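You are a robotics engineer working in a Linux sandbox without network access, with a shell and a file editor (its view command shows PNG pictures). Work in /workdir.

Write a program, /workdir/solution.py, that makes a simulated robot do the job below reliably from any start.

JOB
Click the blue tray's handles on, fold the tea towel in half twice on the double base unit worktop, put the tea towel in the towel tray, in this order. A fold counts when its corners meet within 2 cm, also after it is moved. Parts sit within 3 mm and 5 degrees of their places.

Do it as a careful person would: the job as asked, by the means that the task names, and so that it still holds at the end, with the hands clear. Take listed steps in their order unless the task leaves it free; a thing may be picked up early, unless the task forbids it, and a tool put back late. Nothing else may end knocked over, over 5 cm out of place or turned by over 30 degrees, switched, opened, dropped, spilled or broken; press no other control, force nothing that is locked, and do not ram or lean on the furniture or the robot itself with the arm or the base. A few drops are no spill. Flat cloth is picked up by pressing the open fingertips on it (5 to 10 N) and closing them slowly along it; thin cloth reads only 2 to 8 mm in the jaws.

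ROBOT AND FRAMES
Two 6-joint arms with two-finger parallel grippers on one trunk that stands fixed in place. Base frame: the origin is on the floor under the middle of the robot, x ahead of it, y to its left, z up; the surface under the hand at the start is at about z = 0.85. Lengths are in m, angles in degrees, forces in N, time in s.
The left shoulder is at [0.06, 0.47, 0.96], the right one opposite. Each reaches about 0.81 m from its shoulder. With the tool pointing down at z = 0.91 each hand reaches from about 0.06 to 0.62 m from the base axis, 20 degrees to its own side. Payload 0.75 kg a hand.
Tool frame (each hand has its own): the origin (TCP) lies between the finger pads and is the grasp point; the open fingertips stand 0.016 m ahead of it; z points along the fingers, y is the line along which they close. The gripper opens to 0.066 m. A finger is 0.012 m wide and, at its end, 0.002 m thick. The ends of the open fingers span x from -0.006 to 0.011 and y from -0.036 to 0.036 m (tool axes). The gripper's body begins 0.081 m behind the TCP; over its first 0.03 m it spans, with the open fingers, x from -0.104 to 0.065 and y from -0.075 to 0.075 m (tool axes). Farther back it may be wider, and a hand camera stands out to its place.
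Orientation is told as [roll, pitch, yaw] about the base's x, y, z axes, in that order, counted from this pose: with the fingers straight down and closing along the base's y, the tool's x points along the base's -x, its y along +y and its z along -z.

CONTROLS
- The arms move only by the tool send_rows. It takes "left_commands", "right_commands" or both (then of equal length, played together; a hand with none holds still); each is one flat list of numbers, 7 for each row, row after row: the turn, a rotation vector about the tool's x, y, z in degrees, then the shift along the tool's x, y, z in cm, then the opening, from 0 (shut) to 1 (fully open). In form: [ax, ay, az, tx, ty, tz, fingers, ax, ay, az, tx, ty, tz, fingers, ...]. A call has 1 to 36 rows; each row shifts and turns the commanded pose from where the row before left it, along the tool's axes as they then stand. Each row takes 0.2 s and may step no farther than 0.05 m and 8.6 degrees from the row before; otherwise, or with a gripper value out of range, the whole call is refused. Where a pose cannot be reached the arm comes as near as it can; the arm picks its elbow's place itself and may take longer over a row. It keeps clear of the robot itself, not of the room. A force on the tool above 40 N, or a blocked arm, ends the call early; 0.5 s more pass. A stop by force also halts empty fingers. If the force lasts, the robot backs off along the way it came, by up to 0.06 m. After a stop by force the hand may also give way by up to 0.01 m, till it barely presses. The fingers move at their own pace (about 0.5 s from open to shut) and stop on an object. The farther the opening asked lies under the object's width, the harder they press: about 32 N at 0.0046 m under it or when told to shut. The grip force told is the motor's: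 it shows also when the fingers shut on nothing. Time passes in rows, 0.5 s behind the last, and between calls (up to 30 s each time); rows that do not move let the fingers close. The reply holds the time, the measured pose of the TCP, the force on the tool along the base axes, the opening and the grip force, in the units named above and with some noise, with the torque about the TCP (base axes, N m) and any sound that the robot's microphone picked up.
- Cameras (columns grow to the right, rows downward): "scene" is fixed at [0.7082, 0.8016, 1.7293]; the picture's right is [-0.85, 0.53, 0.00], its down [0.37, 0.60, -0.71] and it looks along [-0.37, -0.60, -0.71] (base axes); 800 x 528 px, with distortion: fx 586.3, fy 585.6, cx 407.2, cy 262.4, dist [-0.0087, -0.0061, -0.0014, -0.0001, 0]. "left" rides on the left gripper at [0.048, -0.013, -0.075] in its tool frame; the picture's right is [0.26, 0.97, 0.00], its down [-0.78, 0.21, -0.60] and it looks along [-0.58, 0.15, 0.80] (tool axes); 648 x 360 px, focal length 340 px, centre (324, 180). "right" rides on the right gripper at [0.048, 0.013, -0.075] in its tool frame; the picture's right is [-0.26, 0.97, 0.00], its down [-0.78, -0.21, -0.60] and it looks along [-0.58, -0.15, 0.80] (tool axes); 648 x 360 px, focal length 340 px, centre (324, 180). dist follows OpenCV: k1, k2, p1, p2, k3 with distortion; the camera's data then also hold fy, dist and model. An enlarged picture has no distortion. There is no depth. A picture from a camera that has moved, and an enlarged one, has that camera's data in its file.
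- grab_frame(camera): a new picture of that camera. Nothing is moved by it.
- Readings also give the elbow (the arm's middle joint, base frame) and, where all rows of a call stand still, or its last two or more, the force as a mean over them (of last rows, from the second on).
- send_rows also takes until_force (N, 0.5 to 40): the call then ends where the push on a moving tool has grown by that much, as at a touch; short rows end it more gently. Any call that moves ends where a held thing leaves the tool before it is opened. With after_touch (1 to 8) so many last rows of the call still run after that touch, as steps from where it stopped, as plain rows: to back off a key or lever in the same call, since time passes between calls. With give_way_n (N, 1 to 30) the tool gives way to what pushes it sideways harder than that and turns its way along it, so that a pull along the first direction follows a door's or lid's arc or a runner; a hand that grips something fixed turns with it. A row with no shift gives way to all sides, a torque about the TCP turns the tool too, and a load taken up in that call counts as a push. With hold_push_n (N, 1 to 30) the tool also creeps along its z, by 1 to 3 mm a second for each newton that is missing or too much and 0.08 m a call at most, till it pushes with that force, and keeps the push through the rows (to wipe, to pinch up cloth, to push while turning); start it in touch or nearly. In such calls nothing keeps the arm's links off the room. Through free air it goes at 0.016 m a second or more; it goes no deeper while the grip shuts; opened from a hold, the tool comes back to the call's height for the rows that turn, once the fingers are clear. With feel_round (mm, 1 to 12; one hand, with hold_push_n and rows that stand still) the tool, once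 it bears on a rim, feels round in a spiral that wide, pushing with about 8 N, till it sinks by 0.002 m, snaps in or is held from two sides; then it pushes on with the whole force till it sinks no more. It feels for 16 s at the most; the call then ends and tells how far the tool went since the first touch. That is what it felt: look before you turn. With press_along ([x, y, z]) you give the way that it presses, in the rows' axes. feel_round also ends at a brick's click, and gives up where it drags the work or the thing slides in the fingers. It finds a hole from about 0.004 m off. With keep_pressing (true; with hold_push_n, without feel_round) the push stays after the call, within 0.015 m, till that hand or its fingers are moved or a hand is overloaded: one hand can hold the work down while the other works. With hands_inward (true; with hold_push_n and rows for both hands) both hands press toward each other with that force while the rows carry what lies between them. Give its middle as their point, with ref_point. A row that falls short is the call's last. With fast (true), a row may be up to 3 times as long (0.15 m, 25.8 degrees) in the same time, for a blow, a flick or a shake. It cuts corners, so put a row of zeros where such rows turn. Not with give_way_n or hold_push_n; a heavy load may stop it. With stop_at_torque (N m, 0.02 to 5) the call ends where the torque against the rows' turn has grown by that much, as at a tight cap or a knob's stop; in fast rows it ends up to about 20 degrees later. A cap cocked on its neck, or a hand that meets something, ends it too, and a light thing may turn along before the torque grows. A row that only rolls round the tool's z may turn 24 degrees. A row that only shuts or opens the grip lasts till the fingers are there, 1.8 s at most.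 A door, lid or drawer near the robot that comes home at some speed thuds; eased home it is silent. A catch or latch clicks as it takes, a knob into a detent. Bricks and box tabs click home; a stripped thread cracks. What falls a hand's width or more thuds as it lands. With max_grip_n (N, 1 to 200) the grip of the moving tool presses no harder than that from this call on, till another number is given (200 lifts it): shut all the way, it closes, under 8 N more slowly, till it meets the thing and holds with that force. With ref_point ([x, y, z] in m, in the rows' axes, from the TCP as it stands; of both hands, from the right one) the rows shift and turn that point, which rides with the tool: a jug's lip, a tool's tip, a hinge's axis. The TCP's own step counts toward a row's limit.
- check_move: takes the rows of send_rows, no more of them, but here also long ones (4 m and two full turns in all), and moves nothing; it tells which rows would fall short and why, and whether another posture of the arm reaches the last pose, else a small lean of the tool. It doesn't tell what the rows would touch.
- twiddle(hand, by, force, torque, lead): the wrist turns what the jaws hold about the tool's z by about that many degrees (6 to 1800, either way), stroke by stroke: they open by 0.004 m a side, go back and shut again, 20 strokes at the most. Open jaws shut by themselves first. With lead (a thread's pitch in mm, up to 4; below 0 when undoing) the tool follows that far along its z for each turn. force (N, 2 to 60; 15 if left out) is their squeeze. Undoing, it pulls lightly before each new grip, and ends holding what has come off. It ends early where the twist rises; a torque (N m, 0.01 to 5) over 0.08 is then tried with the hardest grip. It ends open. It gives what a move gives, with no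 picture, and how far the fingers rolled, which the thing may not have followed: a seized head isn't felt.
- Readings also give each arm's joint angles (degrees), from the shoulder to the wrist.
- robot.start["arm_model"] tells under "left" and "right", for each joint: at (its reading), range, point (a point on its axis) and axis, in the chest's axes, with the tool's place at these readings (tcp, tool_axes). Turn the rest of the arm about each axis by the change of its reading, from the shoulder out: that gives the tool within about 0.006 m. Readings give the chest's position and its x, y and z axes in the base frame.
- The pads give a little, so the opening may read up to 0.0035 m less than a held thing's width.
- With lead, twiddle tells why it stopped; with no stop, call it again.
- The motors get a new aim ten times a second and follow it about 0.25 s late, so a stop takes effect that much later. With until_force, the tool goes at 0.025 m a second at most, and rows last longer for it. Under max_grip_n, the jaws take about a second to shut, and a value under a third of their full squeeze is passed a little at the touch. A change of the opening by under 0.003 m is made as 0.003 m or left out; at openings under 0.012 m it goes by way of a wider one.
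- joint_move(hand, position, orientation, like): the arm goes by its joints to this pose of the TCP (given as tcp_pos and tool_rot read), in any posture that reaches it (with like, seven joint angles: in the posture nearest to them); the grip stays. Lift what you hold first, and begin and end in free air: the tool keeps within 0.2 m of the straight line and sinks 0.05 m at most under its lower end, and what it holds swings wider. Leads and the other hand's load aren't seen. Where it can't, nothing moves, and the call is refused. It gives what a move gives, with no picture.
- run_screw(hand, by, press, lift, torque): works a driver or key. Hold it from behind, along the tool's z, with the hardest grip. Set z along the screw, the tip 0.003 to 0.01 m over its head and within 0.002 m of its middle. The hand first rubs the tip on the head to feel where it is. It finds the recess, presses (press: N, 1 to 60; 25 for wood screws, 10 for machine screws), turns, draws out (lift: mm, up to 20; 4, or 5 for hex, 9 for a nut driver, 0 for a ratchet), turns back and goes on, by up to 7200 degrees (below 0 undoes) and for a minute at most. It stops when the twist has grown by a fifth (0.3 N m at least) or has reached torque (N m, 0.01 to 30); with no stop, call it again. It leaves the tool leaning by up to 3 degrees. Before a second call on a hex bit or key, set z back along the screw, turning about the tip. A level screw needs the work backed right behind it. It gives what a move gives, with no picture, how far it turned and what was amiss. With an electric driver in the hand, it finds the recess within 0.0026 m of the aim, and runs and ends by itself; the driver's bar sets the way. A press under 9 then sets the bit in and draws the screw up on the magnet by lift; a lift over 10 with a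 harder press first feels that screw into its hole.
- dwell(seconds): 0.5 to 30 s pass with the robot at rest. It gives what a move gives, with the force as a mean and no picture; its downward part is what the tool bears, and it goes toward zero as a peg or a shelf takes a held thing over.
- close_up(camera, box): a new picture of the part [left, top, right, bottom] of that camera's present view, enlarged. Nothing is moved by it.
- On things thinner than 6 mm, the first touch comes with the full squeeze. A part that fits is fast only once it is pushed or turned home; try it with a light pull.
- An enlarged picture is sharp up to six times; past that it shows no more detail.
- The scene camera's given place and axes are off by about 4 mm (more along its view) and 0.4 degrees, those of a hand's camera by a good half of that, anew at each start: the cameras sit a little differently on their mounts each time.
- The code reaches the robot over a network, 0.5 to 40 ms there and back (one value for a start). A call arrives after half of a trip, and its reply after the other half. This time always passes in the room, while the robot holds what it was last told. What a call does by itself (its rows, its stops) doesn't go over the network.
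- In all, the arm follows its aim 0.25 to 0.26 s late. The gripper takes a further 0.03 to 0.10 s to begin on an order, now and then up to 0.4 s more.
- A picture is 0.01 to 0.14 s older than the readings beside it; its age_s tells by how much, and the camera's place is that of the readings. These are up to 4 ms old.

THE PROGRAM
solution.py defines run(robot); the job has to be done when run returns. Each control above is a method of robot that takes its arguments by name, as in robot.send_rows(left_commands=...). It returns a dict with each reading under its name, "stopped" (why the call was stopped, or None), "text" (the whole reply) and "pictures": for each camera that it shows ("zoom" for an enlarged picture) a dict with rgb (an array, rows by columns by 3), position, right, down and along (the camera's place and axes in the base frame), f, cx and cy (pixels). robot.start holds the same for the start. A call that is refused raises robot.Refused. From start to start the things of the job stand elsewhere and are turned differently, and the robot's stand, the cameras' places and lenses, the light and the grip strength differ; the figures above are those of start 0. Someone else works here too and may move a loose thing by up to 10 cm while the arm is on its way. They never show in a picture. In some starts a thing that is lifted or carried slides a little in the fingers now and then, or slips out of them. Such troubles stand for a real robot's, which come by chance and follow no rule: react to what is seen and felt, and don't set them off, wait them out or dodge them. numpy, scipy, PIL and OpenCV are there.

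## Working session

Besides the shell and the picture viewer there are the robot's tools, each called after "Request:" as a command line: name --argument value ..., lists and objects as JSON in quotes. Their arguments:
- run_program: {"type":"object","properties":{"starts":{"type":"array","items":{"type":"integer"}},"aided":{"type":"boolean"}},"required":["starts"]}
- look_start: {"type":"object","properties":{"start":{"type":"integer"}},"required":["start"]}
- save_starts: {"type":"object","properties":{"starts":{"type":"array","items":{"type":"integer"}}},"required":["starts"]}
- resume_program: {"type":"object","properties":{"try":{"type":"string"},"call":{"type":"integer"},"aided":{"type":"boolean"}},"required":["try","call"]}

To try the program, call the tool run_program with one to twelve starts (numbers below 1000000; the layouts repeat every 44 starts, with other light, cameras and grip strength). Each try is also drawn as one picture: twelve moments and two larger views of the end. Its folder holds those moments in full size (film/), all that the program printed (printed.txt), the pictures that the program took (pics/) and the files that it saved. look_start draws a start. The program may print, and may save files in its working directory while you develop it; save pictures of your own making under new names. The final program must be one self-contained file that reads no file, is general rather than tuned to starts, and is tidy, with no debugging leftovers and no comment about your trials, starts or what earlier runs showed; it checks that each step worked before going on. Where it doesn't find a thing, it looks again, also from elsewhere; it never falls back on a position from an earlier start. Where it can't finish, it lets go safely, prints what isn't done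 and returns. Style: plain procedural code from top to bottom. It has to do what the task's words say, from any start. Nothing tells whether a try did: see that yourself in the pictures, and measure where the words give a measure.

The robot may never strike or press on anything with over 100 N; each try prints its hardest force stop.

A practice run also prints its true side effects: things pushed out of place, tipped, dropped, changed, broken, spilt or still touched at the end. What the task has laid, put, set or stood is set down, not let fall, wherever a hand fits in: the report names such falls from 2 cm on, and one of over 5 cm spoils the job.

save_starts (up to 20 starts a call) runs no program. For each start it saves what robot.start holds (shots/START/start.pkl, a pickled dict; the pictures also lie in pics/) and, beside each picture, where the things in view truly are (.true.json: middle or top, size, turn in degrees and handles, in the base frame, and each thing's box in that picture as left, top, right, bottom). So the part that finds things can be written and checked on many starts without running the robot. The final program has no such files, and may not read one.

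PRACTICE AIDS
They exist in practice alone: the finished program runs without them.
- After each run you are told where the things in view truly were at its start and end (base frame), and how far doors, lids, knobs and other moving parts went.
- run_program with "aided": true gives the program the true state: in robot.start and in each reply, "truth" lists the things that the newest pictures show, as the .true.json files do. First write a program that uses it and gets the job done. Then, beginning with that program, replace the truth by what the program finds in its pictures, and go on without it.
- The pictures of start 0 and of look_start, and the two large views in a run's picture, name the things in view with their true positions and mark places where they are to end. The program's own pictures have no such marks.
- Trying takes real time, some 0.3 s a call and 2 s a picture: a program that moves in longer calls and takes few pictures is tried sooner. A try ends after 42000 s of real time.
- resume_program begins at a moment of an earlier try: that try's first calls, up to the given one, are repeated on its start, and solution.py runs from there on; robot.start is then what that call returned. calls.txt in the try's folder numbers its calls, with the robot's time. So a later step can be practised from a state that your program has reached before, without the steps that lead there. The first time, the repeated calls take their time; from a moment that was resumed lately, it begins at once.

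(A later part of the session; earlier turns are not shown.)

```bash
cd /workdir && cat src/c_fold.py
```

```text
# ---------------------------------------------------------------- calibration

def side_on(hand, tilt, roll, yaw=0):
    """Tool axes with the jaws along the heading yaw, the fingers tilted inward and rolled forward."""
    return turn(UP, yaw) @ turn(Y, -roll) @ lean(-90 * SIDE[hand], tilt)


def calibrate(robot, towel):
    """Learn the arms' flaws from how the hand cameras see the flat towel."""
    def over(x, y, z, tilts, roll):
        return {hand: (*reaching(hand, flat(towel[0]) + [x, y * SIDE[hand], z], side_on(hand, tilts[hand], roll)), 1.) for hand in HANDS}

    first, second = FIRST_TILT, {hand: 25 for hand in HANDS}
    start = {hand: (*reaching(hand, flat(towel[0]) + [-0.12, 0.13 * SIDE[hand], 0.14], lean(-40 * SIDE[hand], 0)), 1.) for hand in HANDS}
    tour = [[start], [over(-0.13, 0.145, 0.09, first, 0)], [over(-0.17, 0.145, 0.13, first, 45), over(-0.17, 0.145, 0.065, first, 45)],
            [over(-0.17, 0.1, 0.065, second, 45)], [over(-0.14, 0.11, 0.16, second, 45), over(0, 0.145, 0.14, first, 0)],
            [over(0.07, 0.145, 0.06, first, 0)], [over(0.07, 0.085, 0.05, second, 0)]]
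    looks = {hand: [] for hand in HANDS}
    for legs in tour:
        move(robot, *legs)
        for hand in HANDS:
            looks[hand].append((hand_view(robot, hand)[0], reading(hand), forward(hand, joints(hand))[1]))
    weight = 1 / np.r_[[0.0015] * 3, np.radians([0.6] * 3)]
    for hand in HANDS:
        mount[hand] = finger_mount(hand, [picture for picture, _, _ in looks[hand]])
        for spread in ([0.012, 0.012, 0.007, 0.05, 0.05, 0.05], [0.004, 0.004, 0.003, 0.02, 0.02, 0.02]):
            A, b = [np.diag(1 / DOUBT)], [np.zeros(len(DOUBT))]
            for picture, read, J in looks[hand]:
                guess = twisted(read, effects(read, J) @ flaws[hand])
                camera, share = match_stripes(picture, within(guess, mount[hand]), towel, guess[0], everywhere, np.array(spread))
                seen = twist(read, within(camera, inverse(mount[hand])))
                if share > 0.65:
                    A.append(effects(read, J) * weight[:, None])
                    b.append(seen * weight)
                    if spread[0] > 0.01:
                        flaws[hand] = np.linalg.lstsq(np.vstack(A), np.concatenate(b), rcond=None)[0]
            flaws[hand] = np.linalg.lstsq(np.vstack(A), np.concatenate(b), rcond=None)[0]
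        wanted[hand] = pose(hand)
        log('cal', hand, len(A) - 1)  #DEV
        if len(A) < 5:
            return False
    return True


def feel_edge(robot, y):
    """The x of the worktop's near edge, found by touching it with the right fingertips, or None."""
    def leg(x, z):
        return {'right': (*at_tip([x, y, TOP + z], side_on('right', FIRST_TILT['right'], SCOOP_ROLL)), 0.)}

    move(robot, leg(NEAREST, 0.12), leg(NEAREST, 0.02))
    move(robot, leg(NEAREST, -0.01), leg(NEAREST + 0.008, -0.01), step=0.015)
    edge = None
    for x in np.arange(NEAREST + 0.02, 0.4, 0.012):
        move(robot, leg(x, -0.01), touching=True)
        show('feel %.3f' % x, ['right'])  #DEV
        if x - tip('right')[0] > 0.007:
            edge = tip('right')[0] + 0.0015
            break
    back = tip('right')[0] - 0.02
    move(robot, leg(back, -0.01), leg(back, 0.1), step=0.025)
    return edge


# ---------------------------------------------------------------- the tray's handles

def along(frame):
    """The heading of the tool that has its jaws across a handle or a tongue."""
    return wrap(heading(frame[1][:, 1]) - 30, 180) + 30


def aligned(frame, R):
    """The frame, turned end for end if that brings it nearer to these axes."""
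    return frame[0], frame[1] if frame[1][:, 1] @ R[:, 1] > 0 else frame[1] @ turn(UP, 180)


def in_hand(view, held, shift):
    """The held handle's pose on the tool as the view shows it, and the share of its outline that fits."""
    spread = np.r_[shift / 2, shift, shift, 8 * shift, 4 * shift, 4 * shift]
    handle, share = fit_outline(view, HANDLE, within(pose('right'), held), spread, 0.012 * UP)
    return relative(pose('right'), handle), share


def pick_handle(robot, handle):
    """Take the handle by the long sides of its block. Gives its pose on the tool, or None."""
    def leg(back, z, gap):
        return {'right': (*at_tip(handle[0] - back * way(along(handle)) + z * UP, lean(along(handle), 0)), gap / JAW)}

    move(robot, leg(0.03, 0.14, JAW), leg(0.03, 0.075, JAW))
    TAG[0] = 'handle'; before = handle  #DEV
    handle, share = fit_outline(hand_view(robot, 'right'), HANDLE, handle, spread_of(0.008, 4, 0.002, 1))
    log('HANDLE', round(share, 2), 'vs scene', mm(handle[0] - before[0]), 'yaw %.1f' % wrap(along(handle) - along(before), 180))  #DEV
    if share < 0.5:
        return None
    move(robot, leg(0, 0.06, 0.042), leg(0, 0.03, 0.042), step=0.02)
    move(robot, leg(0, 0.007, 0.042), step=0.012)
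    jaws(robot, ['right'], 0, 5, max_grip_n=200)
    show('gripped', ['right'])  #DEV
    place, axes = relative(pose('right'), handle)
    held = place * [1, 0, 1], aligned((place, DOWN @ turn(UP, 90)), axes)[1]
    if not 0.016 < width('right') < 0.023 or not move(robot, shifted(['right'], 0.012 * UP), step=0.012):
        return None
    TAG[0] = 'held'; before = held  #DEV
    held, share = in_hand(hand_view(robot, 'right'), held, 0.003)
    log('HELD', round(share, 2), mm(held[0]), 'vs expected', mm(held[0] - before[0]), Rot.from_matrix(held[1] @ before[1].T).as_rotvec(degrees=True).round(1))  #DEV
    return held if share > 0.3 else None


def click_on(robot, held, tray, side):
    """Carry the held handle to the tongue on that side of the tray and press it home. Tells whether it clicked."""
    def leg(inward, back, z, force=0):
        seat = seats(tray)[side]
        place = seat[0] + inward * unit(tray[0] - seat[0]) - back * way(along(seat)) + z * UP
        goal = within(aligned((place, seat[1]), pose('right')[1] @ held[1]), inverse(held))
        return {'right': pressed('right', goal, -force * UP)}

    def look(shift):
        view = hand_view(robot, 'right')
        seen, share = fit_outline(view, TRAY, tray, spread_of(shift, 250 * shift, shift / 3, 100 * shift), relative(tray, seats(tray)[side])[0])
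        slid, held_share = in_hand(view, held, 0.0015)
        log('TONGUE', round(share, 2), mm(relative(seats(tray)[side], seats(seen)[side])[0]), Rot.from_matrix(seen[1] @ tray[1].T).as_rotvec(degrees=True).round(1), 'held', round(held_share, 2), mm(slid[0] - held[0]))  #DEV
        return seen, share, slid if held_share > 0.3 else held

    move(robot, shifted(['right'], 0.03 * UP), leg(0.04, 0.03, 0.018), step=0.02)
    TAG[0] = 'tongue'  #DEV
    tray, share, held = look(0.008)
    if share < 0.3:
        return False
    move(robot, leg(0, 0, 0.026), leg(0, 0, 0.016), step=0.015)
    TAG[0] = 'over'  #DEV
    tray, share, held = look(0.0015)
    move(robot, leg(0, 0, 0.024), leg(0, 0, 0.0145), step=0.012)
    for ramp in P['ramps']:
        for z, force in ramp:
            move(robot, leg(0, 0, z, force), step=0.005, touching=True)
            log('   seat', z, force, '->', np.round(1000 * relative(seats(tray)[side], within(pose('right'), held))[0], 1), np.round(state['right_contact_force']).tolist(), extra())  #DEV
        here = pose('right')
        move(robot, {'right': here}, touching=True)
        TAG[0] = 'pressed'; hand_view(robot, 'right'); t0 = dev_tray(robot, tray)  #DEV
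        move(robot, {'right': (here[0] + 0.01 * UP, here[1])}, step=0.005, touching=True)
        TAG[0] = 'pulled'; hand_view(robot, 'right'); log('PULL', mm(pose('right')[0] - here[0]), np.round(state['right_contact_force']).tolist(), t0, '->', dev_tray(robot, tray))  #DEV
        move(robot, {'right': here}, step=0.005, touching=True)
    jaws(robot, ['right'], 0.04)
    move(robot, {'right': (here[0] + 0.06 * UP, here[1])}, step=0.02)
    return True


# ---------------------------------------------------------------- handling the cloth

FIRST_TILT = {'left': -15, 'right': 10}
SECOND_TILT = {'left': 37, 'right': 32}
PRESS_YAW = {'left': -20, 'right': 115}
SCOOP_ROLL = 38
OVERHANG = 0.019
NEAREST = 0.212
CREASE_SLANT = -1.9


def slide(robot, layer, spots, goal):
    """Press a fingertip of each hand on its spot of the layer and slide the cloth, kept taut, till the layer lies at the goal."""
    spin = wrap(heading(goal[1][:, 0]) - heading(layer[1][:, 0]))
    pivot = np.mean(list(spots.values()), 0)
    start, end = flat(on(layer, pivot)), flat(on(goal, pivot))

    def place(spot, s):
        arm = turn(UP, spin * s) @ (flat(on(layer, spot)) - start)
        return start + (end - start) * [s, s * s, 0] + arm + unit(arm) * 0.004 * min(1, 5 * s) * abs(spin) / 90

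    def leg(s, z, force=0):
        poses = {}
        for hand, spot in spots.items():
            point = place(spot, s)
            out = unit(point - SHOULDER[hand])
            axes = turn(np.cross(out, UP), 12) @ lean(PRESS_YAW[hand] + spin * s / 4, 0)
            push = force * (0.4 * unit(point - place(spot, s - 0.05)) - UP if s else -UP)
            poses[hand] = (*pressed(hand, reaching(hand, point + z * UP, axes), push), 0.)
        return poses

    move(robot, leg(0, 0.12), leg(0, 0.025))
    move(robot, leg(0, 0.003, 5), step=0.012, touching=True)
    missed = {hand: flat(tip(hand)) - place(spot, 0) for hand, spot in spots.items()}
    count = 3 + int(max(np.linalg.norm(place(spot, 1) - place(spot, 0)) for spot in spots.values()) / 0.015)
    move(robot, *[leg(s, 0.003, 5) for s in np.linspace(0, 1, count)[1:]], touching=True)
    for _ in range(2):
        short = {hand: place(spot, 1) + turn(UP, spin) @ missed[hand] - flat(tip(hand)) for hand, spot in spots.items()}
        if max(np.linalg.norm(v) for v in short.values()) > 0.003:
            move(robot, {hand: (wanted[hand][0] + short[hand], wanted[hand][1]) for hand in spots}, touching=True)
    here = {hand: pose(hand) for hand in spots}
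    move(robot, here, *[{hand: reaching(hand, tip(hand) + z * UP, here[hand][1]) for hand in spots} for z in (0.01, 0.04)], step=0.015)


def scoop_pose(hand, point, tilt, x, z, gap):
    """The pose with the lower fingertip so far ahead of and above the point."""
    return (*at_tip(point + [x, 0, z] + turn(Y, -SCOOP_ROLL) @ X * gap / 2, side_on(hand, tilt, SCOOP_ROLL)), gap / JAW)


def face_edge(robot, points, tilts, overhang=OVERHANG):
    """Bring the open hands before the points on the worktop's edge."""
    move(robot, *[{hand: scoop_pose(hand, point + wide * SIDE[hand] * Y, tilts[hand], -0.018 - overhang, z, JAW) for hand, point in points.items()}
                  for z, wide in ((0.13, 0.02), (0.012, 0))])


def scoop(robot, points, tilts, overhang=OVERHANG, under=0.018):
    """Pass the lower fingers under the overhanging cloth and shut the jaws on it. Tells whether all hold it."""
    def leg(x, z, gap):
        return {hand: scoop_pose(hand, point, tilts[hand], x - 0.006 * np.sin(np.radians(abs(tilts[hand]))), z, gap) for hand, point in points.items()}

    move(robot, leg(-0.016 - overhang, -under, JAW), step=0.02)
    move(robot, leg(-0.007, -under, JAW), step=0.02)
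    show('under', points)  #DEV
    move(robot, leg(-0.002, -0.008, JAW), leg(-0.002, 0.01, JAW), step=0.008)
    show('lifted', points)  #DEV
    gaps = [JAW, 0.058, 0.05, 0.042, 0.034, 0.026, 0.02, 0.02]
    play(robot, {hand: [(*leg(-0.002, 0.01, gap)[hand][:2], before / JAW) for before, gap in zip(gaps, gaps[1:])] for hand in points})
    jaws(robot, points, 0, 5, max_grip_n=25)
    show('shut', points)  #DEV
    wanted.update({hand: (pose(hand)[0], wanted[hand][1]) for hand in points})
    return all(0.0006 < width(hand) < 0.011 for hand in points)


def mirror(a, b):
    """The reflection that lays a on b."""
    n = unit(b - a)
    return n * (n @ (a + b)), np.eye(3) - 2 * np.outer(n, n)


# The reflection of the cut that brings both near corners as close to the far ones as its skew allows.
FIRST_CREASE = mirror(-way(CREASE_SLANT), way(CREASE_SLANT))


def carry_over(robot, starts, goals, tilts, yaw):
    """Take the held edge over the rest of the cloth, to a little short of its goal."""
    def leg(s, z, roll):
        return {hand: reaching(hand, flat(starts[hand] + s * (goals[hand] - starts[hand])) + z * length * UP, side_on(hand, tilts[hand], roll, yaw * s)) for hand in starts}

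    length = np.mean([np.linalg.norm(flat(goals[hand]) - flat(starts[hand])) for hand in starts])
    path = [(0.04, 0.1, P['roll0']), (0.2, 0.24, P['rolls'][0]), (0.3, 0.33, P['rolls'][1]), (0.4, 0.42, P['rolls'][2]), (0.5, 0.46, 0)]
    path += [(0.65, 0.43, 0), (0.82, 0.27, 0), (1 - 0.021 / length, 0.04 / length, 0)]
    return move(robot, *[leg(*point) for point in path], step=0.022)


def lay_down(robot, goals, tilts, yaw, floor):
    """Set the held edge down and let go of it."""
    def leg(x, z, gap):
        return {hand: (*reaching(hand, flat(goal) + (x + gap / 2) * way(yaw) + (floor + z) * UP, side_on(hand, tilts[hand], 0, yaw)), gap / JAW) for hand, goal in goals.items()}

    move(robot, leg(-0.008, 0.022, 0), step=0.01)
    move(robot, leg(0, 0.008, 0), step=0.006)
    DEV['rel'] = {hand: tip(hand) for hand in goals}; DEV['down'] = look_truth(robot, 'down'); [hand_view(robot, hand) for hand in goals]  #DEV
    jaws(robot, goals, 0.014, 4)
    move(robot, leg(0.02, 0.043, 0.014), step=0.008)
    move(robot, shifted(goals, 0.03 * UP))


def crease_yaw(crease):
    """How far a fold turns the jaws that took the cloth at the worktop's edge."""
    return heading(-crease[1] @ X)


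def far_part(spots):
    return spots[:, 0] > -0.05


def fold_once(robot, towel, edge, view):
    own, far = {'left': NEAR_LEFT, 'right': NEAR_RIGHT}, {'left': FAR_LEFT, 'right': FAR_RIGHT}

    def takes(layers):
        return {hand: np.array([edge, on(layers[hand], own[hand])[1] - 0.015 * SIDE[hand], TOP]) for hand in HANDS}

    face_edge(robot, takes({hand: towel for hand in HANDS}), FIRST_TILT)
    ends = {}
    for hand in HANDS:
        TAG[0] = 'take1'  #DEV
        ends[hand], share = locate(hand_view(robot, hand), towel, own[hand], around(own[hand], 0.12), 0.006, 2, 0.002)
        log('LOOK take1', hand, round(share, 2), 'vs scene', mm(on(ends[hand], own[hand]) - on(towel, own[hand])), 'vs truth', mm(on(ends[hand], own[hand]) - true_corners()[HANDS.index(hand)]))  #DEV
    held = scoop(robot, takes(ends), FIRST_TILT)
    plain = {hand: spot_of(ends[hand], tip(hand)) for hand in HANDS}; c0 = true_corners()  #DEV
    move(robot, shifted(HANDS, -0.022 * X), step=0.008)
    before = locate(view, towel, np.zeros(2), far_part, 0.002, 0.5)[0]
    TAG[0] = 'drawn1'  #DEV
    drawn_back, share = locate(scene_view(robot, towel[0], 0.28), (before[0] - 0.012 * X, before[1]), np.zeros(2), far_part, 0.005, 1)
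    towel = within(drawn_back, relative(before, towel))
    grips = {hand: spot_of(within(drawn_back, relative(before, ends[hand])), tip(hand)) - [0.003, 0] for hand in HANDS}
    c = true_corners()  #DEV
    for i, hand in enumerate(HANDS): log('TAB1', hand, round(share, 2), 'plain', mm(own[hand] - plain[hand]), 'taut', mm(own[hand] - grips[hand]), 'true (tool)', mm((c[i] - tip(hand)) @ pose(hand)[1]), 'drawn', mm(on(drawn_back, far[hand]) - on(before, far[hand]))[:2], mm(c[3 - i] - c0[3 - i])[:2])  #DEV
    top = within(towel, FIRST_CREASE)
    yaw = heading(-top[1] @ towel[1].T @ X)
    goals = {hand: on(top, grips[hand]) - P['flop'] * X + P['glide'] * (on(towel, far[hand]) - on(top, own[hand])) + P['apart'] * SIDE[hand] * Y for hand in HANDS}
    carry_over(robot, {hand: tip(hand) for hand in HANDS}, goals, FIRST_TILT, yaw)
    c1 = look_truth(robot, 'hover1')  #DEV
    lows = {}
    for hand in HANDS:
        TAG[0] = 'land1'  #DEV
        hidden = spot_of(towel, tip(hand))[0] + 0.002
        low, share = locate(hand_view(robot, hand), towel, far[hand], lambda spots: around(far[hand], 0.2)(spots) & (spots[:, 0] > hidden), 0.005, 2, 0.001)
        log('LOOK land1', hand, round(share, 2), 'moved', mm(on(low, far[hand]) - on(towel, far[hand])), 'vs truth', mm(on(low, far[hand]) - c1[3 - HANDS.index(hand)]), 'w %.4f' % width(hand))  #DEV
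        lows[hand] = on(low if share > 0.7 else towel, far[hand])
        goals[hand] = goals[hand] + lows[hand] - on(towel, far[hand])
    lay_down(robot, goals, FIRST_TILT, yaw, 0.002)
    park(robot)
    c2 = look_truth(robot, 'fold1')  #DEV
    for i, hand in enumerate(HANDS):  #DEV
        log('RES1', hand, 'miss', mm(c2[i] - c2[3 - i]), 'aimed', mm(on(top, own[hand]) - on(towel, far[hand]))[:2], 'tip-low', mm(DEV['rel'][hand] - DEV['down'][3 - i]), 'tab', mm(DEV['down'][i] - DEV['rel'][hand]), 'hand', mm(DEV['rel'][hand] - goals[hand])[:2], 'low moved', mm(c1[3 - i] - c[3 - i])[:2], mm(DEV['down'][3 - i] - c1[3 - i])[:2], mm(c2[3 - i] - DEV['down'][3 - i])[:2])  #DEV
    return (top[0] + PLY * UP, top[1]), lows


def strip_goal(top, edge, y):
    """The upper layer, turned so that the strip points away from the robot with its right end over the worktop's edge."""
    axes = turn(UP, P['across'] - heading(top[1][:, :2] @ (CREASE_END - NEAR_RIGHT))) @ top[1]
    return np.array([edge - P['over2'], y - 0.075, top[0][2]]) - axes[:, :2] @ NEAR_RIGHT, axes


CREASE_END = cloth(1, 0.48)


def left_end(spots):
    return around(NEAR_LEFT, 0.11)(spots) & near_half(spots)


def fold_again(robot, top, under, edge, view):
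    inward = {'right': NEAR_RIGHT + [0.012, 0], 'left': CREASE_END - [0.027, 0]}

    def takes(layers):
        return {hand: np.array([edge, on(layers[hand], inward[hand])[1], TOP]) for hand in HANDS}

    face_edge(robot, takes({hand: top for hand in HANDS}), SECOND_TILT, 0.015)
    TAG[0] = 'take2'; c = true_corners()  #DEV
    ends = {}
    for hand in HANDS:
        ends[hand], share = locate(hand_view(robot, hand), top, inward[hand], lambda spots: around(inward[hand], 0.12)(spots) & near_half(spots), 0.006, 3, 0.003)
        log('LOOK take2', hand, round(share, 2), 'vs scene', mm(on(ends[hand], inward[hand]) - on(top, inward[hand])), 'vs truth', mm(on(ends[hand], NEAR_RIGHT) - c[1]), 'under', mm(on(ends[hand], under['right']) - c[2]))  #DEV
    end, share = locate(view, top, NEAR_LEFT, left_end, 0.008, 5)
    log('   far end', round(share, 2), 'vs rigid', mm(on(end, NEAR_LEFT) - on(top, NEAR_LEFT)), 'vs truth', mm(on(end, NEAR_LEFT) - c[0]))  #DEV
    before = on(end, NEAR_LEFT)
    held = scoop(robot, takes(ends), SECOND_TILT, 0.015)
    tab = (on(ends['right'], (NEAR_RIGHT + under['right']) / 2) - tip('right')) * [1, 1, 0]
    back = (NEAREST - tip('right')[0]) * X
    move(robot, shifted(HANDS, back + 0.005 * UP), step=0.015)
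    starts = {hand: tip(hand) for hand in HANDS}
    TAG[0] = 'far2'  #DEV
    end = end[0] + back + 0.008 * X, end[1]
    end, share = locate(scene_view(robot, on(end, NEAR_LEFT + [0.04, -0.04]), 0.14), end, NEAR_LEFT, left_end, 0.015, 5)
    c = true_corners(); log('TAB2', round(share, 2), 'plain', mm(tab), 'far end lag', mm(on(end, NEAR_LEFT) - before - back), 'free length %.0f' % (1000 * np.linalg.norm(flat(on(end, NEAR_LEFT)) - flat(tip('right')))), 'true (tool)', mm((c[1:3] - tip('right')) @ pose('right')[1]), 'far vs truth', mm(on(end, NEAR_LEFT) - c[0])[:2], 'under', mm(on(end, under['left']) - c[3])[:2])  #DEV
    pair, target = starts['right'] + tab + P['lag2'] * X, on(end, (NEAR_LEFT + under['left']) / 2)
    crease = mirror(pair, target + P['bias2'] * Y)
    goals = {hand: crease[0] + crease[1] @ starts[hand] - P['flop2'] * X for hand in HANDS}
    carry_over(robot, starts, goals, SECOND_TILT, crease_yaw(crease))
    c1 = look_truth(robot, 'hover2')  #DEV
    TAG[0] = 'land2'  #DEV
    hidden = spot_of(end, tip('right'))[1] + 0.002
    seen, share = locate(hand_view(robot, 'right'), end, NEAR_LEFT, lambda spots: around(NEAR_LEFT, 0.14)(spots) & near_half(spots) & (spots[:, 1] > hidden), 0.006, 3, 0.002)
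    log('LOOK land2', round(share, 2), 'moved', mm(on(seen, NEAR_LEFT) - on(end, NEAR_LEFT)), 'vs truth', mm(on(seen, NEAR_LEFT) - c1[0]), 'w %.4f %.4f' % (width('left'), width('right')))  #DEV
    if share > 0.8:
        goals = {hand: goal + on(seen, NEAR_LEFT) - on(end, NEAR_LEFT) for hand, goal in goals.items()}
    lay_down(robot, goals, SECOND_TILT, crease_yaw(crease), 0.005)
    park(robot)
    c2 = look_truth(robot, 'fold2'); d = DEV['down']; low = [0, 3]  #DEV
    log('RES2', spread(c2), 'miss', mm(c2[1:3].mean(0) - c2[low].mean(0)), 'tip-low', mm(DEV['rel']['right'] - d[low].mean(0)), 'tab', mm(d[1:3] - DEV['rel']['right']), 'hand', mm(DEV['rel']['right'] - goals['right'])[:2], 'low moved', *[mm((q - p)[low, :2].mean(0)) for p, q in ((c, c1), (c1, d), (d, c2))])  #DEV
    outer = within(crease, within((ends['right'][0] + back, ends['right'][1]), FIRST_CREASE))
    return np.r_[target[:2] - outer[1][:2, :2] @ FAR_RIGHT, TOP + 4 * PLY], outer[1]


# ---------------------------------------------------------------- taking the towel to the tray

def top_quarter(spots):
    return (spots[:, 0] > 0.02) & (spots[:, 1] < -0.03)


PACKET_MIDDLE, PACKET_CORNER = np.array([0.075, -0.095]), np.array([0.146, -0.185])


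def packet_goal(packet, point, pointing):
    """The packet with its middle at the point and its loose corners toward the heading."""
    axes = turn(UP, pointing - heading(packet[1][:, :2] @ PACKET_CORNER)) @ packet[1]
    return np.r_[point[:2], packet[0][2]] - axes[:, :2] @ PACKET_MIDDLE, axes


def packet_spots(packet, goal):
    """Two spots of the packet that stay left and right of each other on its way to the goal."""
    spin = wrap(heading(goal[1][:, 0]) - heading(packet[1][:, 0]))
    across = way(90 - spin / 2) @ packet[1][:, :2]
    across = across / np.max(np.abs(across) / [0.056, 0.072])
    return {hand: PACKET_MIDDLE + SIDE[hand] * across for hand in HANDS}


def lay_in_tray(robot, tray, tab):
    """Lower the hanging towel into the tray, drawing it back over the floor so that it lies flat."""
    yaw = wrap(heading(tray[1][:, P['side']]) - 38 - 7, 180) + 7
    length = 0.23 - tab
    far_end = tray[0] + 0.118 * way(yaw) + FLOOR * UP

    def leg(back, z, roll, gap=0):
        return {'right': (*reaching('right', far_end - (back + gap / 2) * way(yaw) + z * UP, side_on('right', P['tilt3'], roll, yaw)), gap / JAW)}

    start, roll = tip('right'), P['roll3']
    lifts = [reaching('right', start + [x, 0, z], side_on('right', P['tilt3'], r)) for x, z, r in ((0.02, 0.05, SCOOP_ROLL), (0.09, 0.15, 20), (0.13, length + 0.1, 0))]
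    move(robot, *[{'right': lift} for lift in lifts], step=0.025)
    look_truth(robot, 'hanging', tip('right') - 0.1 * UP); log('HANG', spread(true_corners()), 'tabs', mm((true_corners() - tip('right')) @ pose('right')[1][:, 2]), 'w %.4f' % width('right'))  #DEV
    move(robot, leg(0.015, length + 0.1, 0), step=0.025)
    move(robot, leg(0.008, length + 0.006, 0), step=0.015)
    look_truth(robot, 'dipped', tray[0] + 0.06 * UP)  #DEV
    move(robot, leg(0.04, length - 0.025, 0), leg(length / 2 + 0.02, length / 2 + 0.005, roll / 2), step=0.012)
    look_truth(robot, 'half', tray[0] + 0.03 * UP)  #DEV
    move(robot, leg(length - 0.016, 0.035, roll), leg(length - 0.003, 0.014, roll), step=0.012)
    show('laid', ['right']); look_truth(robot, 'laid', tray[0]); log('LAID', spread(true_corners()), mm(true_corners().mean(0) - tip('right')))  #DEV
    jaws(robot, ['right'], 0.018, 4)
    move(robot, leg(length + 0.015, 0.05, roll, 0.018), leg(length + 0.02, 0.11, roll, 0.018), step=0.012)
```

```bash
cd /workdir && cat src/b_see.py src/y_run.py src/z_dev.py mk.sh
```

```text
# ---------------------------------------------------------------- pictures

def eye(picture):
    return np.array(picture['position']), Rot.from_matrix(np.transpose([picture['right'], picture['down'], picture['along']])).as_matrix()


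def project(picture, points, camera):
    d = (np.asarray(points) - camera[0]) @ camera[1]
    return d[..., :2] / np.maximum(d[..., 2:], 1e-3) * picture['f'] + [picture['cx'] - 0.5, picture['cy'] - 0.5]


def rays(picture, pixels):
    return np.c_[(pixels + 0.5 - [picture['cx'], picture['cy']]) / picture['f'], np.ones(len(pixels))]


def hand_view(robot, hand):
    reply = robot.grab_frame(camera=hand)
    keep(TAG[0], reply, hand)  #DEV
    return reply['pictures'][hand], within(pose(hand), mount[hand])


def scene_view(robot, middle, radius):
    """An enlarged picture of what lies within the radius."""
    whole = robot.start['pictures']['scene']
    height, breadth = whole['rgb'].shape[:2]
    ring = project(whole, [flat(middle) + radius * way(a) + z * UP for a in range(0, 360, 30) for z in (0, 0.04)], eye(whole))
    box = np.clip([ring.min(0), ring.max(0)], [[0, 0], [40, 40]], [[breadth - 40, height - 40], [breadth, height]])
    reply = robot.close_up(camera='scene', box=[int(v) for v in box.ravel()])
    keep(TAG[0], reply, 'zoom')  #DEV
    return reply['pictures']['zoom'], eye(reply['pictures']['zoom'])


def colours(picture):
    """How blue each pixel is beside the picture's white, and how light."""
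    rgb = cv2.GaussianBlur(picture['rgb'].astype(np.float32), (0, 0), 0.8)
    blue, light = (rgb[..., 2] - rgb[..., 0]) / (rgb[..., 2] + rgb[..., 0] + 30), rgb.max(2)
    pale = (light > 60) & (np.abs(blue) < 0.15)
    return blue - (np.median(blue[pale]) if pale.any() else 0), light


def finger_mount(hand, pictures):
    """The hand camera's pose on the tool, corrected by where it sees the open fingertips."""
    light = cv2.GaussianBlur(np.max([picture['rgb'].max(2) for picture in pictures], 0), (0, 0), 0.7)
    (place, axes), ends, seen = mount[hand], [], []
    for y, pointing in ((-SIDE[hand] * JAW / 2, [SIDE[hand], -1]), (SIDE[hand] * JAW / 2, [-0.2 * SIDE[hand], -1])):
        ends.append([FINGER_EDGE, y, TIP[2]])
        left, top = np.int32(project(pictures[0], ends[-1], mount[hand])) - 45
        window = light[top:top + 90, left:left + 90]
        dark = np.argwhere(window <= np.mean(np.percentile(window, [5, 60])))[:, ::-1]
        seen.append(dark[np.argsort(dark @ pointing)[-2:]].mean(0) + [left, top])
    fit = least_squares(lambda shift: np.r_[(project(pictures[0], ends, (place + shift / 1000, axes)) - seen).ravel(), shift / 4], np.zeros(3))
    return (place + fit.x / 1000, axes) if fit.cost < 25 else (place, axes)


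# ---------------------------------------------------------------- seeing the towel
# A layer is the pose of the towel's flat cut, mirrored where the cloth is folded over.
# In the cut, x runs from the near to the far edge and y from the right to the left edge.

NEAR_LEFT, NEAR_RIGHT, FAR_RIGHT, FAR_LEFT = CORNERS = np.array([[-0.15, 0.19], [-0.15, -0.1735], [0.15, -0.19], [0.15, 0.1735]])
BOWS = CubicSpline(np.linspace(0, 1, 11), np.transpose([
    [0, 0, 11, 21, 18, 14, 14, 13, 3, -4, 0], [0, 8, 11, 12, 19, 22, 14, 3, 1, 4, 0],
    [0, -7, -12, -12, -10, -10, -14, -18, -16, -9, 0], [0, 1, 3, -1, -8, -14, -12, -6, -1, 0, 0]]) / 1000)
STRIPES = [(u - 0.0152, u + 0.0152, 0, 1) for u in (0.087, 0.147, 0.856, 0.916)] + [(0, 1, v - 0.0075, v + 0.0075) for v in (0.093, 0.911)]
GRAIN, SPAN = 0.0005, 0.3
PLY = 0.002


def cloth(u, v):
    """The cut's point at u (0 left to 1 right) and v (0 near to 1 far)."""
    u, v = np.broadcast_arrays(u, v)
    plain = np.stack([(1 - u) * (1 - v), u * (1 - v), u * v, (1 - u) * v], -1) @ CORNERS
    return plain + np.stack([(1 - v) * BOWS(u)[..., 0] + v * BOWS(u)[..., 1], (1 - u) * BOWS(v)[..., 2] + u * BOWS(v)[..., 3]], -1)


def border(u0, u1, v0, v1):
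    u, v = np.linspace(u0, u1, 40), np.linspace(v0, v1, 40)
    return np.vstack([cloth(u, v0), cloth(u1, v), cloth(u[::-1], v1), cloth(u0, v[::-1])])


def stripe_map():
    """For each spot of the cut its distance from the blue stripes, below 0 within them."""
    size = int(2 * SPAN / GRAIN)
    blue = np.zeros((size, size), np.uint8)
    for stripe in STRIPES:
        cv2.fillPoly(blue, [np.int32(np.round((border(*stripe)[:, ::-1] + SPAN) / GRAIN * 16))], 1, shift=4)
    signed = cv2.distanceTransform(1 - blue, cv2.DIST_L2, 5) - cv2.distanceTransform(blue, cv2.DIST_L2, 5)
    return cv2.GaussianBlur(signed, (0, 0), 1) * GRAIN


PATTERN = stripe_map()


def off_stripes(spots, order=1):
    return map_coordinates(PATTERN, np.moveaxis((spots + SPAN) / GRAIN, -1, 0), order=order, mode='nearest')


def on(layer, spots):
    """Where spots of the cut lie in the room."""
    return layer[0] + np.asarray(spots) @ layer[1][:, :2].T


def spot_of(layer, point):
    return (point - layer[0]) @ layer[1][:, :2]


def stripe_marks(picture):
    """Pixels within blue, pixels that are pale, and pixels on a border of blue to pale."""
    blue, light = colours(picture)
    is_blue = np.uint8((blue > 0.13) & (light > 30))
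    pale = np.uint8((blue < 0.07) & (light > 48))
    ring = np.ones((3, 3), np.uint8)
    rim = (is_blue > cv2.erode(is_blue, ring)) & (cv2.dilate(pale, ring, iterations=3) > 0) & (cv2.dilate(np.uint8(light < 40), ring, iterations=2) == 0)
    rows, columns = np.nonzero(rim)
    slope = np.stack(np.gradient(blue)[::-1], -1)[rows, columns]
    steep = np.maximum(np.linalg.norm(slope, axis=1), 0.02)
    edge = np.c_[columns, rows] - slope / steep[:, None] * np.clip((blue[rows, columns] - 0.16) / steep, -1, 1)[:, None]
    return np.argwhere(is_blue)[:, ::-1], np.argwhere(pale[::2, ::2])[:, ::-1] * 2, edge


def match_stripes(picture, camera, layer, pivot, shown, spread):
    """Shift and turn the camera about the pivot, by about the spread, till the stripes fit the layer.

    shown tells which spots of the cut to go by. Gives the camera's pose and the share of the stripes' borders that fits."""
    riding = relative((pivot, np.eye(3)), camera)

    def moved(change):
        return within(twisted((pivot, np.eye(3)), change * spread), riding)

    def spots(directions, change):
        p, R = relative(layer, moved(change))
        d = directions @ R.T
        return p[:2] + d[:, :2] * (p[2] / np.maximum(-d[:, 2], 0.02))[:, None]

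    def pick(pixels, change, margin, count):
        directions = rays(picture, pixels)
        at = spots(directions, change)
        directions = directions[shown(at) & (np.abs(at) < CORNERS.max(0) + 0.025 + margin).all(1)]
        return directions[::len(directions) // count + 1]

    blue, pale, edge = stripe_marks(picture)
    wide = 2.5 * spread[0]
    blue, pale = pick(blue, np.zeros(6), wide / 2, 400), pick(pale, np.zeros(6), wide / 2, 700)
    if len(blue) < 30 or len(pale) < 30:
        return camera, 0.
    grid = np.linspace(-2.5, 2.5, 2 * int(wide / 0.004) + 3)
    shifts = np.stack(np.meshgrid(grid, grid), -1).reshape(-1, 2)
    slid = (shifts * spread[:2] @ layer[1][:2, :2])[:, None]
    guesses = []
    for rise in (-1.4, -0.7, 0, 0.7, 1.4) if spread[2] > 0.0025 else (0,):
        for spin in np.linspace(-2, 2, 2 * int(spread[5] / 0.02) + 3):
            change = np.array([0, 0, rise, 0, 0, spin])
            cost = np.clip(off_stripes(spots(blue, change) + slid, 0) / 0.006, 0, 1).mean(1)
            cost += 3 * np.clip(-off_stripes(spots(pale, change) + slid, 0) / 0.003, 0, 1).mean(1)
            cost += 0.01 * ((shifts ** 2).sum(1) + change @ change)
            guesses.append((cost.min(), np.r_[shifts[cost.argmin()], change[2:]]))
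    best = (-np.inf, camera, 0.)
    for _, change in sorted(guesses, key=lambda guess: guess[0])[:3]:
        for tolerance in (4, 2, 1):
            marks = pick(edge, change, 0, 700)
            if len(marks) < 40:
                break
            blur = 0.0008 + 2 * np.linalg.norm(spots(marks + [0, 1 / picture['f'], 0], change) - spots(marks, change), axis=1)

            def misfit(change):
                miss = off_stripes(spots(marks, change)) / blur / tolerance
                return np.r_[np.sign(miss) * np.sqrt(np.log1p(miss ** 2) * 100 / len(marks)), change]

            change = least_squares(misfit, change, max_nfev=25).x
        else:
            share = np.mean(np.abs(off_stripes(spots(marks, change))) < 1.5 * blur)
            merit = share - 0.01 * change @ change - 3 * np.mean(off_stripes(spots(pale, change)) < -0.002)
            best = max(best, (merit, moved(change), share), key=lambda fit: fit[0])
    return best[1:]


def locate(view, layer, focus, shown, shift, spin, height=0.):
    """The layer, moved to where the view shows its stripes, and the share of them that fits."""
    picture, camera = view
    spread = np.array([shift, shift, height + 1e-5, 8 * height + 1e-5, 8 * height + 1e-5, np.radians(spin)])
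    fitted, share = match_stripes(picture, camera, layer, on(layer, focus), shown, spread)
    seen = within(camera, relative(fitted, layer))
    axes = turn(UP, heading(seen[1][:, 0]) - heading(layer[1][:, 0])) @ layer[1]
    dev_draw(picture, fitted, layer, shown, share)  #DEV
    return (on(seen, focus) - axes[:, :2] @ focus, axes), share


def around(focus, radius):
    return lambda spots: np.linalg.norm(spots - focus, axis=1) < radius


def everywhere(spots):
    return np.ones(len(spots), bool)


def near_half(spots):
    return spots[:, 0] < -0.02


def run(robot):
    begin(robot); v = variant()
    P.update(flop=0.008, flop2=0.004, lag2=0.006, bias2=-0.004, across=92, over2=0.012, tilt3=15, roll3=25, spots=dict(left=np.array([-0.06, 0.1]), right=np.array([-0.08, -0.115])))
    P.update(roll0=36, rolls=(24, 14, 6), side=v % 2, over3=(0.024, 0.03)[v // 2 % 2], glide=(0, 0.5, 1)[v % 3], apart=(0.002, 0)[v // 4 % 2])
    P['ramps'] = [[(0.005, 2), (0.002, 2)], [(0.001, 6), (0, 10), (0, 18), (0, 28)]][v % 2:]
    P.update(eval(os.environ.get('PP', '{}')))
    log('P', {k: P[k] for k in ('side', 'over3', 'glide', 'apart')})
    park(robot)
    towel, share = find_towel(robot)
    if 'truth' in state: DEV['offset'] = (towel[0] - true_layer(true_corners())[0]) * [1, 1, 0]; log('offset', mm(DEV['offset']), share)
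    TAG[0] = 'cal'
    log('calibrated', calibrate(robot, towel))
    edge = feel_edge(robot, towel[0][1] - 0.1)
    if 'truth' in state: log('EDGE', mm(edge - truth('double base unit worktop')[0]['top'][0] + 0.35 - DEV['offset'][0]))
    done = []
    for attempt in range(3):
        park(robot); TAG[0] = 'tray'
        tray, share, view = find_tray(robot)
        handle = loose_handle(view, tray)
        log('TRAY', round(share, 2), mm(tray[0]), round(heading(tray[1][:, 0]), 1), handle and mm(handle[0]), [(t['centre'], t['yaw'], t['tilt']) for t in truth('towel tray') + truth('tray handle')])
        if handle is None or len(done) == 2: break
        side = min((i for i in (0, 1) if all(np.linalg.norm(seats(tray)[i][0] - p) > 0.1 for p in done)), key=lambda i: np.linalg.norm(seats(tray)[i][0] - handle[0]))
        held = pick_handle(robot, handle)
        if held is None:
            jaws(robot, ['right'], 0.04); continue
        click_on(robot, held, tray, side); done.append(seats(tray)[side][0])
    park(robot); TAG[0] = 'flat'
    towel, share = find_towel(robot)
    right = on(towel, NEAR_RIGHT)[1]
    goal = np.array([edge - OVERHANG + 0.15, towel[0][1] - 0.01, TOP + PLY]), np.eye(3)
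    for attempt in range(3):
        slide(robot, towel, {'left': NEAR_LEFT + [0.055, -0.07], 'right': NEAR_RIGHT + [0.055, 0.06]}, goal)
        park(robot); TAG[0] = 'slid'
        view = scene_view(robot, goal[0], 0.28)
        towel, share = locate(view, goal, np.zeros(2), everywhere, 0.008, 2)
        over = edge - on(towel, CORNERS[:2])[:, 0]
        log('SLID', round(share, 2), mm(over), 'true', mm(edge - true_corners()[:2, 0]), 'z', mm(true_corners()[:2, 2] - TOP))
        if np.abs(over - OVERHANG).max() < 0.005: break
    top, lows = fold_once(robot, towel, edge, view)
    TAG[0] = 'strip'
    view = scene_view(robot, on(top, [-0.075, 0]), 0.24)
    top, share = locate(view, top, np.array([-0.1, 0]), near_half, 0.008, 2)
    under = {}
    for i, hand in enumerate(HANDS):
        end, share = locate(view, top, CORNERS[i], lambda spots: around(CORNERS[i], 0.1)(spots) & near_half(spots), 0.005, 3)
        nominal = on(FIRST_CREASE, CORNERS[3 - i])[:2]
        under[hand] = nominal + np.clip(spot_of(end, lows[hand]) - nominal, -0.008, 0.008) * 0.7
        log('LOOK strip', hand, round(share, 2), 'vs rigid', mm(on(end, CORNERS[i]) - on(top, CORNERS[i])), 'vs truth', mm(on(end, CORNERS[i]) - true_corners()[i]), 'under', mm(on(end, under[hand]) - true_corners()[3 - i]))
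    y = max(0.02, right + 0.11)
    goal = strip_goal(top, edge, y)
    for attempt in range(3):
        slide(robot, top, P['spots'], goal)
        park(robot); TAG[0] = 'turned'
        view = scene_view(robot, on(goal, [-0.075, 0]), 0.24)
        top, share = locate(view, goal, np.array([-0.1, 0]), near_half, 0.012, 4)
        top, share2 = locate(view, top, np.array([-0.075, -0.17]), lambda spots: near_half(spots) & (spots[:, 1] < -0.06), 0.005, 3)
        ends = np.array([NEAR_RIGHT, CREASE_END]); c = true_corners()
        log('TURNED', round(share, 2), round(share2, 2), 'off', mm(on(top, ends) - on(goal, ends)), 'true over', mm(edge - c[1:3, 0]), 'z', mm(c[1:3, 2] - TOP), 'pairs', mm(c[0] - c[3]), mm(c[1] - c[2]))
        if np.abs((on(top, ends) - on(goal, ends))[:, 0]).max() < 0.0035: break
    packet = fold_again(robot, top, under, edge, view)
    middle = np.array([0.08, -0.1]); TAG[0] = 'packet'
    packet, share = locate(scene_view(robot, on(packet, middle), 0.17), packet, np.array([0.1, -0.14]), top_quarter, 0.01, 4)
    log('PACKET', round(share, 2), mm(on(packet, FAR_RIGHT) - true_corners()[2]))
    y = max(0, max(p[1] for p in placed(TRAY, tray)[0]) + 0.14)
    over = P['over3']
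    for attempt in range(4):
        if attempt == 0:
            goal = packet_goal(packet, [edge + 0.15, y + 0.01], -115)
        else:
            goal = packet_goal(packet, [edge - over + np.linalg.norm(PACKET_CORNER - PACKET_MIDDLE), y], 180)
        slide(robot, packet, packet_spots(packet, goal), goal)
        park(robot); TAG[0] = 'brought'
        packet, share = locate(scene_view(robot, on(goal, middle), 0.17), goal, np.array([0.1, -0.14]), top_quarter, 0.008, 5)
        log('BROUGHT', round(share, 2), mm(on(packet, PACKET_CORNER) - on(goal, PACKET_CORNER))[:2], round(wrap(heading(packet[1][:, 0]) - heading(goal[1][:, 0]))), spread(true_corners()), 'vs truth', mm(on(packet, FAR_RIGHT) - true_corners()[2]), 'over', mm(edge - true_corners()[:, 0]))
        if attempt and abs((on(packet, PACKET_CORNER) - on(goal, PACKET_CORNER))[0]) < 0.004: break
    TAG[0] = 'tray'; tray, share, view = find_tray(robot)
    points, tilts = {'right': np.array([edge, on(packet, PACKET_CORNER)[1], TOP])}, {'right': P['tilt3']}
    face_edge(robot, points, tilts, over + 0.002)
    TAG[0] = 'take3'
    seen, share = locate(hand_view(robot, 'right'), packet, PACKET_CORNER, top_quarter, 0.005, 3, 0.003)
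    log('LOOK take3', round(share, 2), 'vs scene', mm(on(seen, FAR_RIGHT) - on(packet, FAR_RIGHT)), 'vs truth', mm(on(seen, FAR_RIGHT) - true_corners()[2]))
    if share > 0.7: points['right'][1] = on(seen, PACKET_CORNER)[1]
    scoop(robot, points, tilts, over + 0.002, 0.021)
    look_truth(robot, 'held3'); log('HELD3', spread(true_corners()), mm((true_corners() - tip('right')) @ pose('right')[1]))
    lay_in_tray(robot, tray, over - 0.004)
    park(robot)
    c = look_truth(robot, 'end', tray[0]); log('END', spread(c), mm(relative(tray, (c.mean(0), np.eye(3)))[0]), truth('tea towel') and truth('tea towel')[0].get('lies_open'))


# ---- dev helpers
import os, re, pickle
LOGF, KEPT, TAG, DEV, P = [], [], ['start'], {}, {}
def log(*a):
    if not LOGF: LOGF.append(open('log.txt', 'w'))
    np.set_printoptions(precision=4, suppress=True, linewidth=200)
    print('%.1f' % state.get('time', 0), *a, file=LOGF[0], flush=True)
def extra(): return ' | '.join(l for l in state['text'].split('\n') if not l.startswith(('left_', 'right_', 'left joints', 'right joints', 'chest', 'time')))
def mm(x): return np.round(np.asarray(x) * 1000).astype(int).tolist()
def show(tag, hands=HANDS):
    log('  ', tag, *['%s err %s F %s w %.4f' % (h[0], mm(tip(h) - wanted[h][0] - wanted[h][1] @ TIP), np.round(state[h + '_contact_force']).astype(int).tolist(), width(h)) for h in hands], extra())
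def variant(): return int(re.search(r'start(\d+)', os.getcwd()).group(1)) // 44
def truth(name): return [t for t in state.get('truth', []) if t['name'] == name]
def keep(tag, r, cam):
    pic = r['pictures'][cam]
    cv2.imwrite('k%03d_%s_%s.png' % (len(KEPT), tag, cam[0]), np.asarray(pic['rgb'])[..., ::-1])
    camera = eye(pic) if cam == 'zoom' else within(pose(cam), mount[cam])
    KEPT.append(dict(tag=tag, cam=cam, camera=camera, pic={k: v for k, v in pic.items() if k != 'rgb'}, truth=r.get('truth'), flaws=dict(flaws), mount=dict(mount), offset=DEV.get('offset'), state={k: v for k, v in state.items() if k not in ('pictures', 'truth', 'arm_model', 'text')}))
    pickle.dump((state['arm_model'], KEPT), open('kept.pkl', 'wb'))
    if r.get('truth'): state['truth'] = r['truth'] + [t for t in state.get('truth', []) if t['name'] not in {u['name'] for u in r['truth']}]
def true_corners():
    t = truth('tea towel')
    return np.array(t[0]['own_corners']) + DEV.get('offset', 0) if t else np.zeros((4, 3))
def look_truth(robot, tag, at=None):
    if 'truth' not in state: return np.zeros((4, 3))
    TAG[0] = tag; scene_view(robot, true_corners().mean(0) if at is None else under_view(robot, at), 0.26 if at is None else 0.22)
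    return true_corners()
def dev_draw(pic, camera, layer, shown, share):
    im = np.array(pic['rgb'][..., ::-1])
    for st in STRIPES + [(0, 1, 0, 1)]:
        b = border(*st); W = on(layer, b); ok = shown(b)
        for p, u, k in zip(W, project(pic, W, camera), ok):
            if (p - camera[0]) @ camera[1][:, 2] > 0.02 and np.abs(u).max() < 3000: cv2.circle(im, (int(round(u[0])), int(round(u[1]))), 1, (0, 0, 255) if k else (0, 200, 255), -1)
    cv2.putText(im, '%.2f' % share, (5, im.shape[0] - 8), 0, 0.7, (0, 255, 0), 2)
    cv2.imwrite('f%03d_%s.jpg' % (len(KEPT) - 1, TAG[0]), im)
def dev_outline(view, shape, frame, marks, share):
    im = np.array(view[0]['rgb'][..., ::-1])
    for u in marks: cv2.circle(im, (int(round(u[0])), int(round(u[1]))), 1, (0, 255, 0), -1)
    for u in project(view[0], placed([outline(shape, frame, view[1][0], 0.002)[0]], frame)[0], view[1]):
        if np.abs(u).max() < 3000: cv2.circle(im, (int(round(u[0])), int(round(u[1]))), 1, (0, 0, 255), -1)
    cv2.putText(im, '%.2f' % share, (5, im.shape[0] - 8), 0, 0.7, (0, 255, 0), 2)
    DEV['n'] = DEV.get('n', 0) + 1; DEV['im'] = im
    if KEPT: cv2.imwrite('o%03d_%s_%d.jpg' % (len(KEPT) - 1, TAG[0], DEV['n']), im)
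def spread(c): return 'max %.0f %s' % (1000 * np.linalg.norm(c[:, None] - c, axis=2).max(), str(mm(c - c.mean(0))).replace(', ', ','))
def true_layer(c):
    m = c[:, :2].mean(0); H = CORNERS.T @ (c[:, :2] - m)
    return np.r_[m, TOP + PLY], turn(UP, np.degrees(np.arctan2(H[0, 1] - H[1, 0], H[0, 0] + H[1, 1])))
def under_view(robot, at): return np.r_[shadow(at[None], eye(robot.start['pictures']['scene'])[0])[0], TOP]
def dev_tray(robot, tray):
    if 'truth' not in state: return ''
    scene_view(robot, tray[0], 0.2)
    return [(mm(t['centre'][2] - TOP), t['tilt']) for t in truth('towel tray') + truth('tray handle')]
#!/bin/bash
cd /workdir; cat src/a_arm.py src/b_see.py src/bb_find.py src/c_fold.py $(ls src/[d-x]_*.py 2>/dev/null) src/z_dev.py ${1:-src/y_run.py} > solution.py
```

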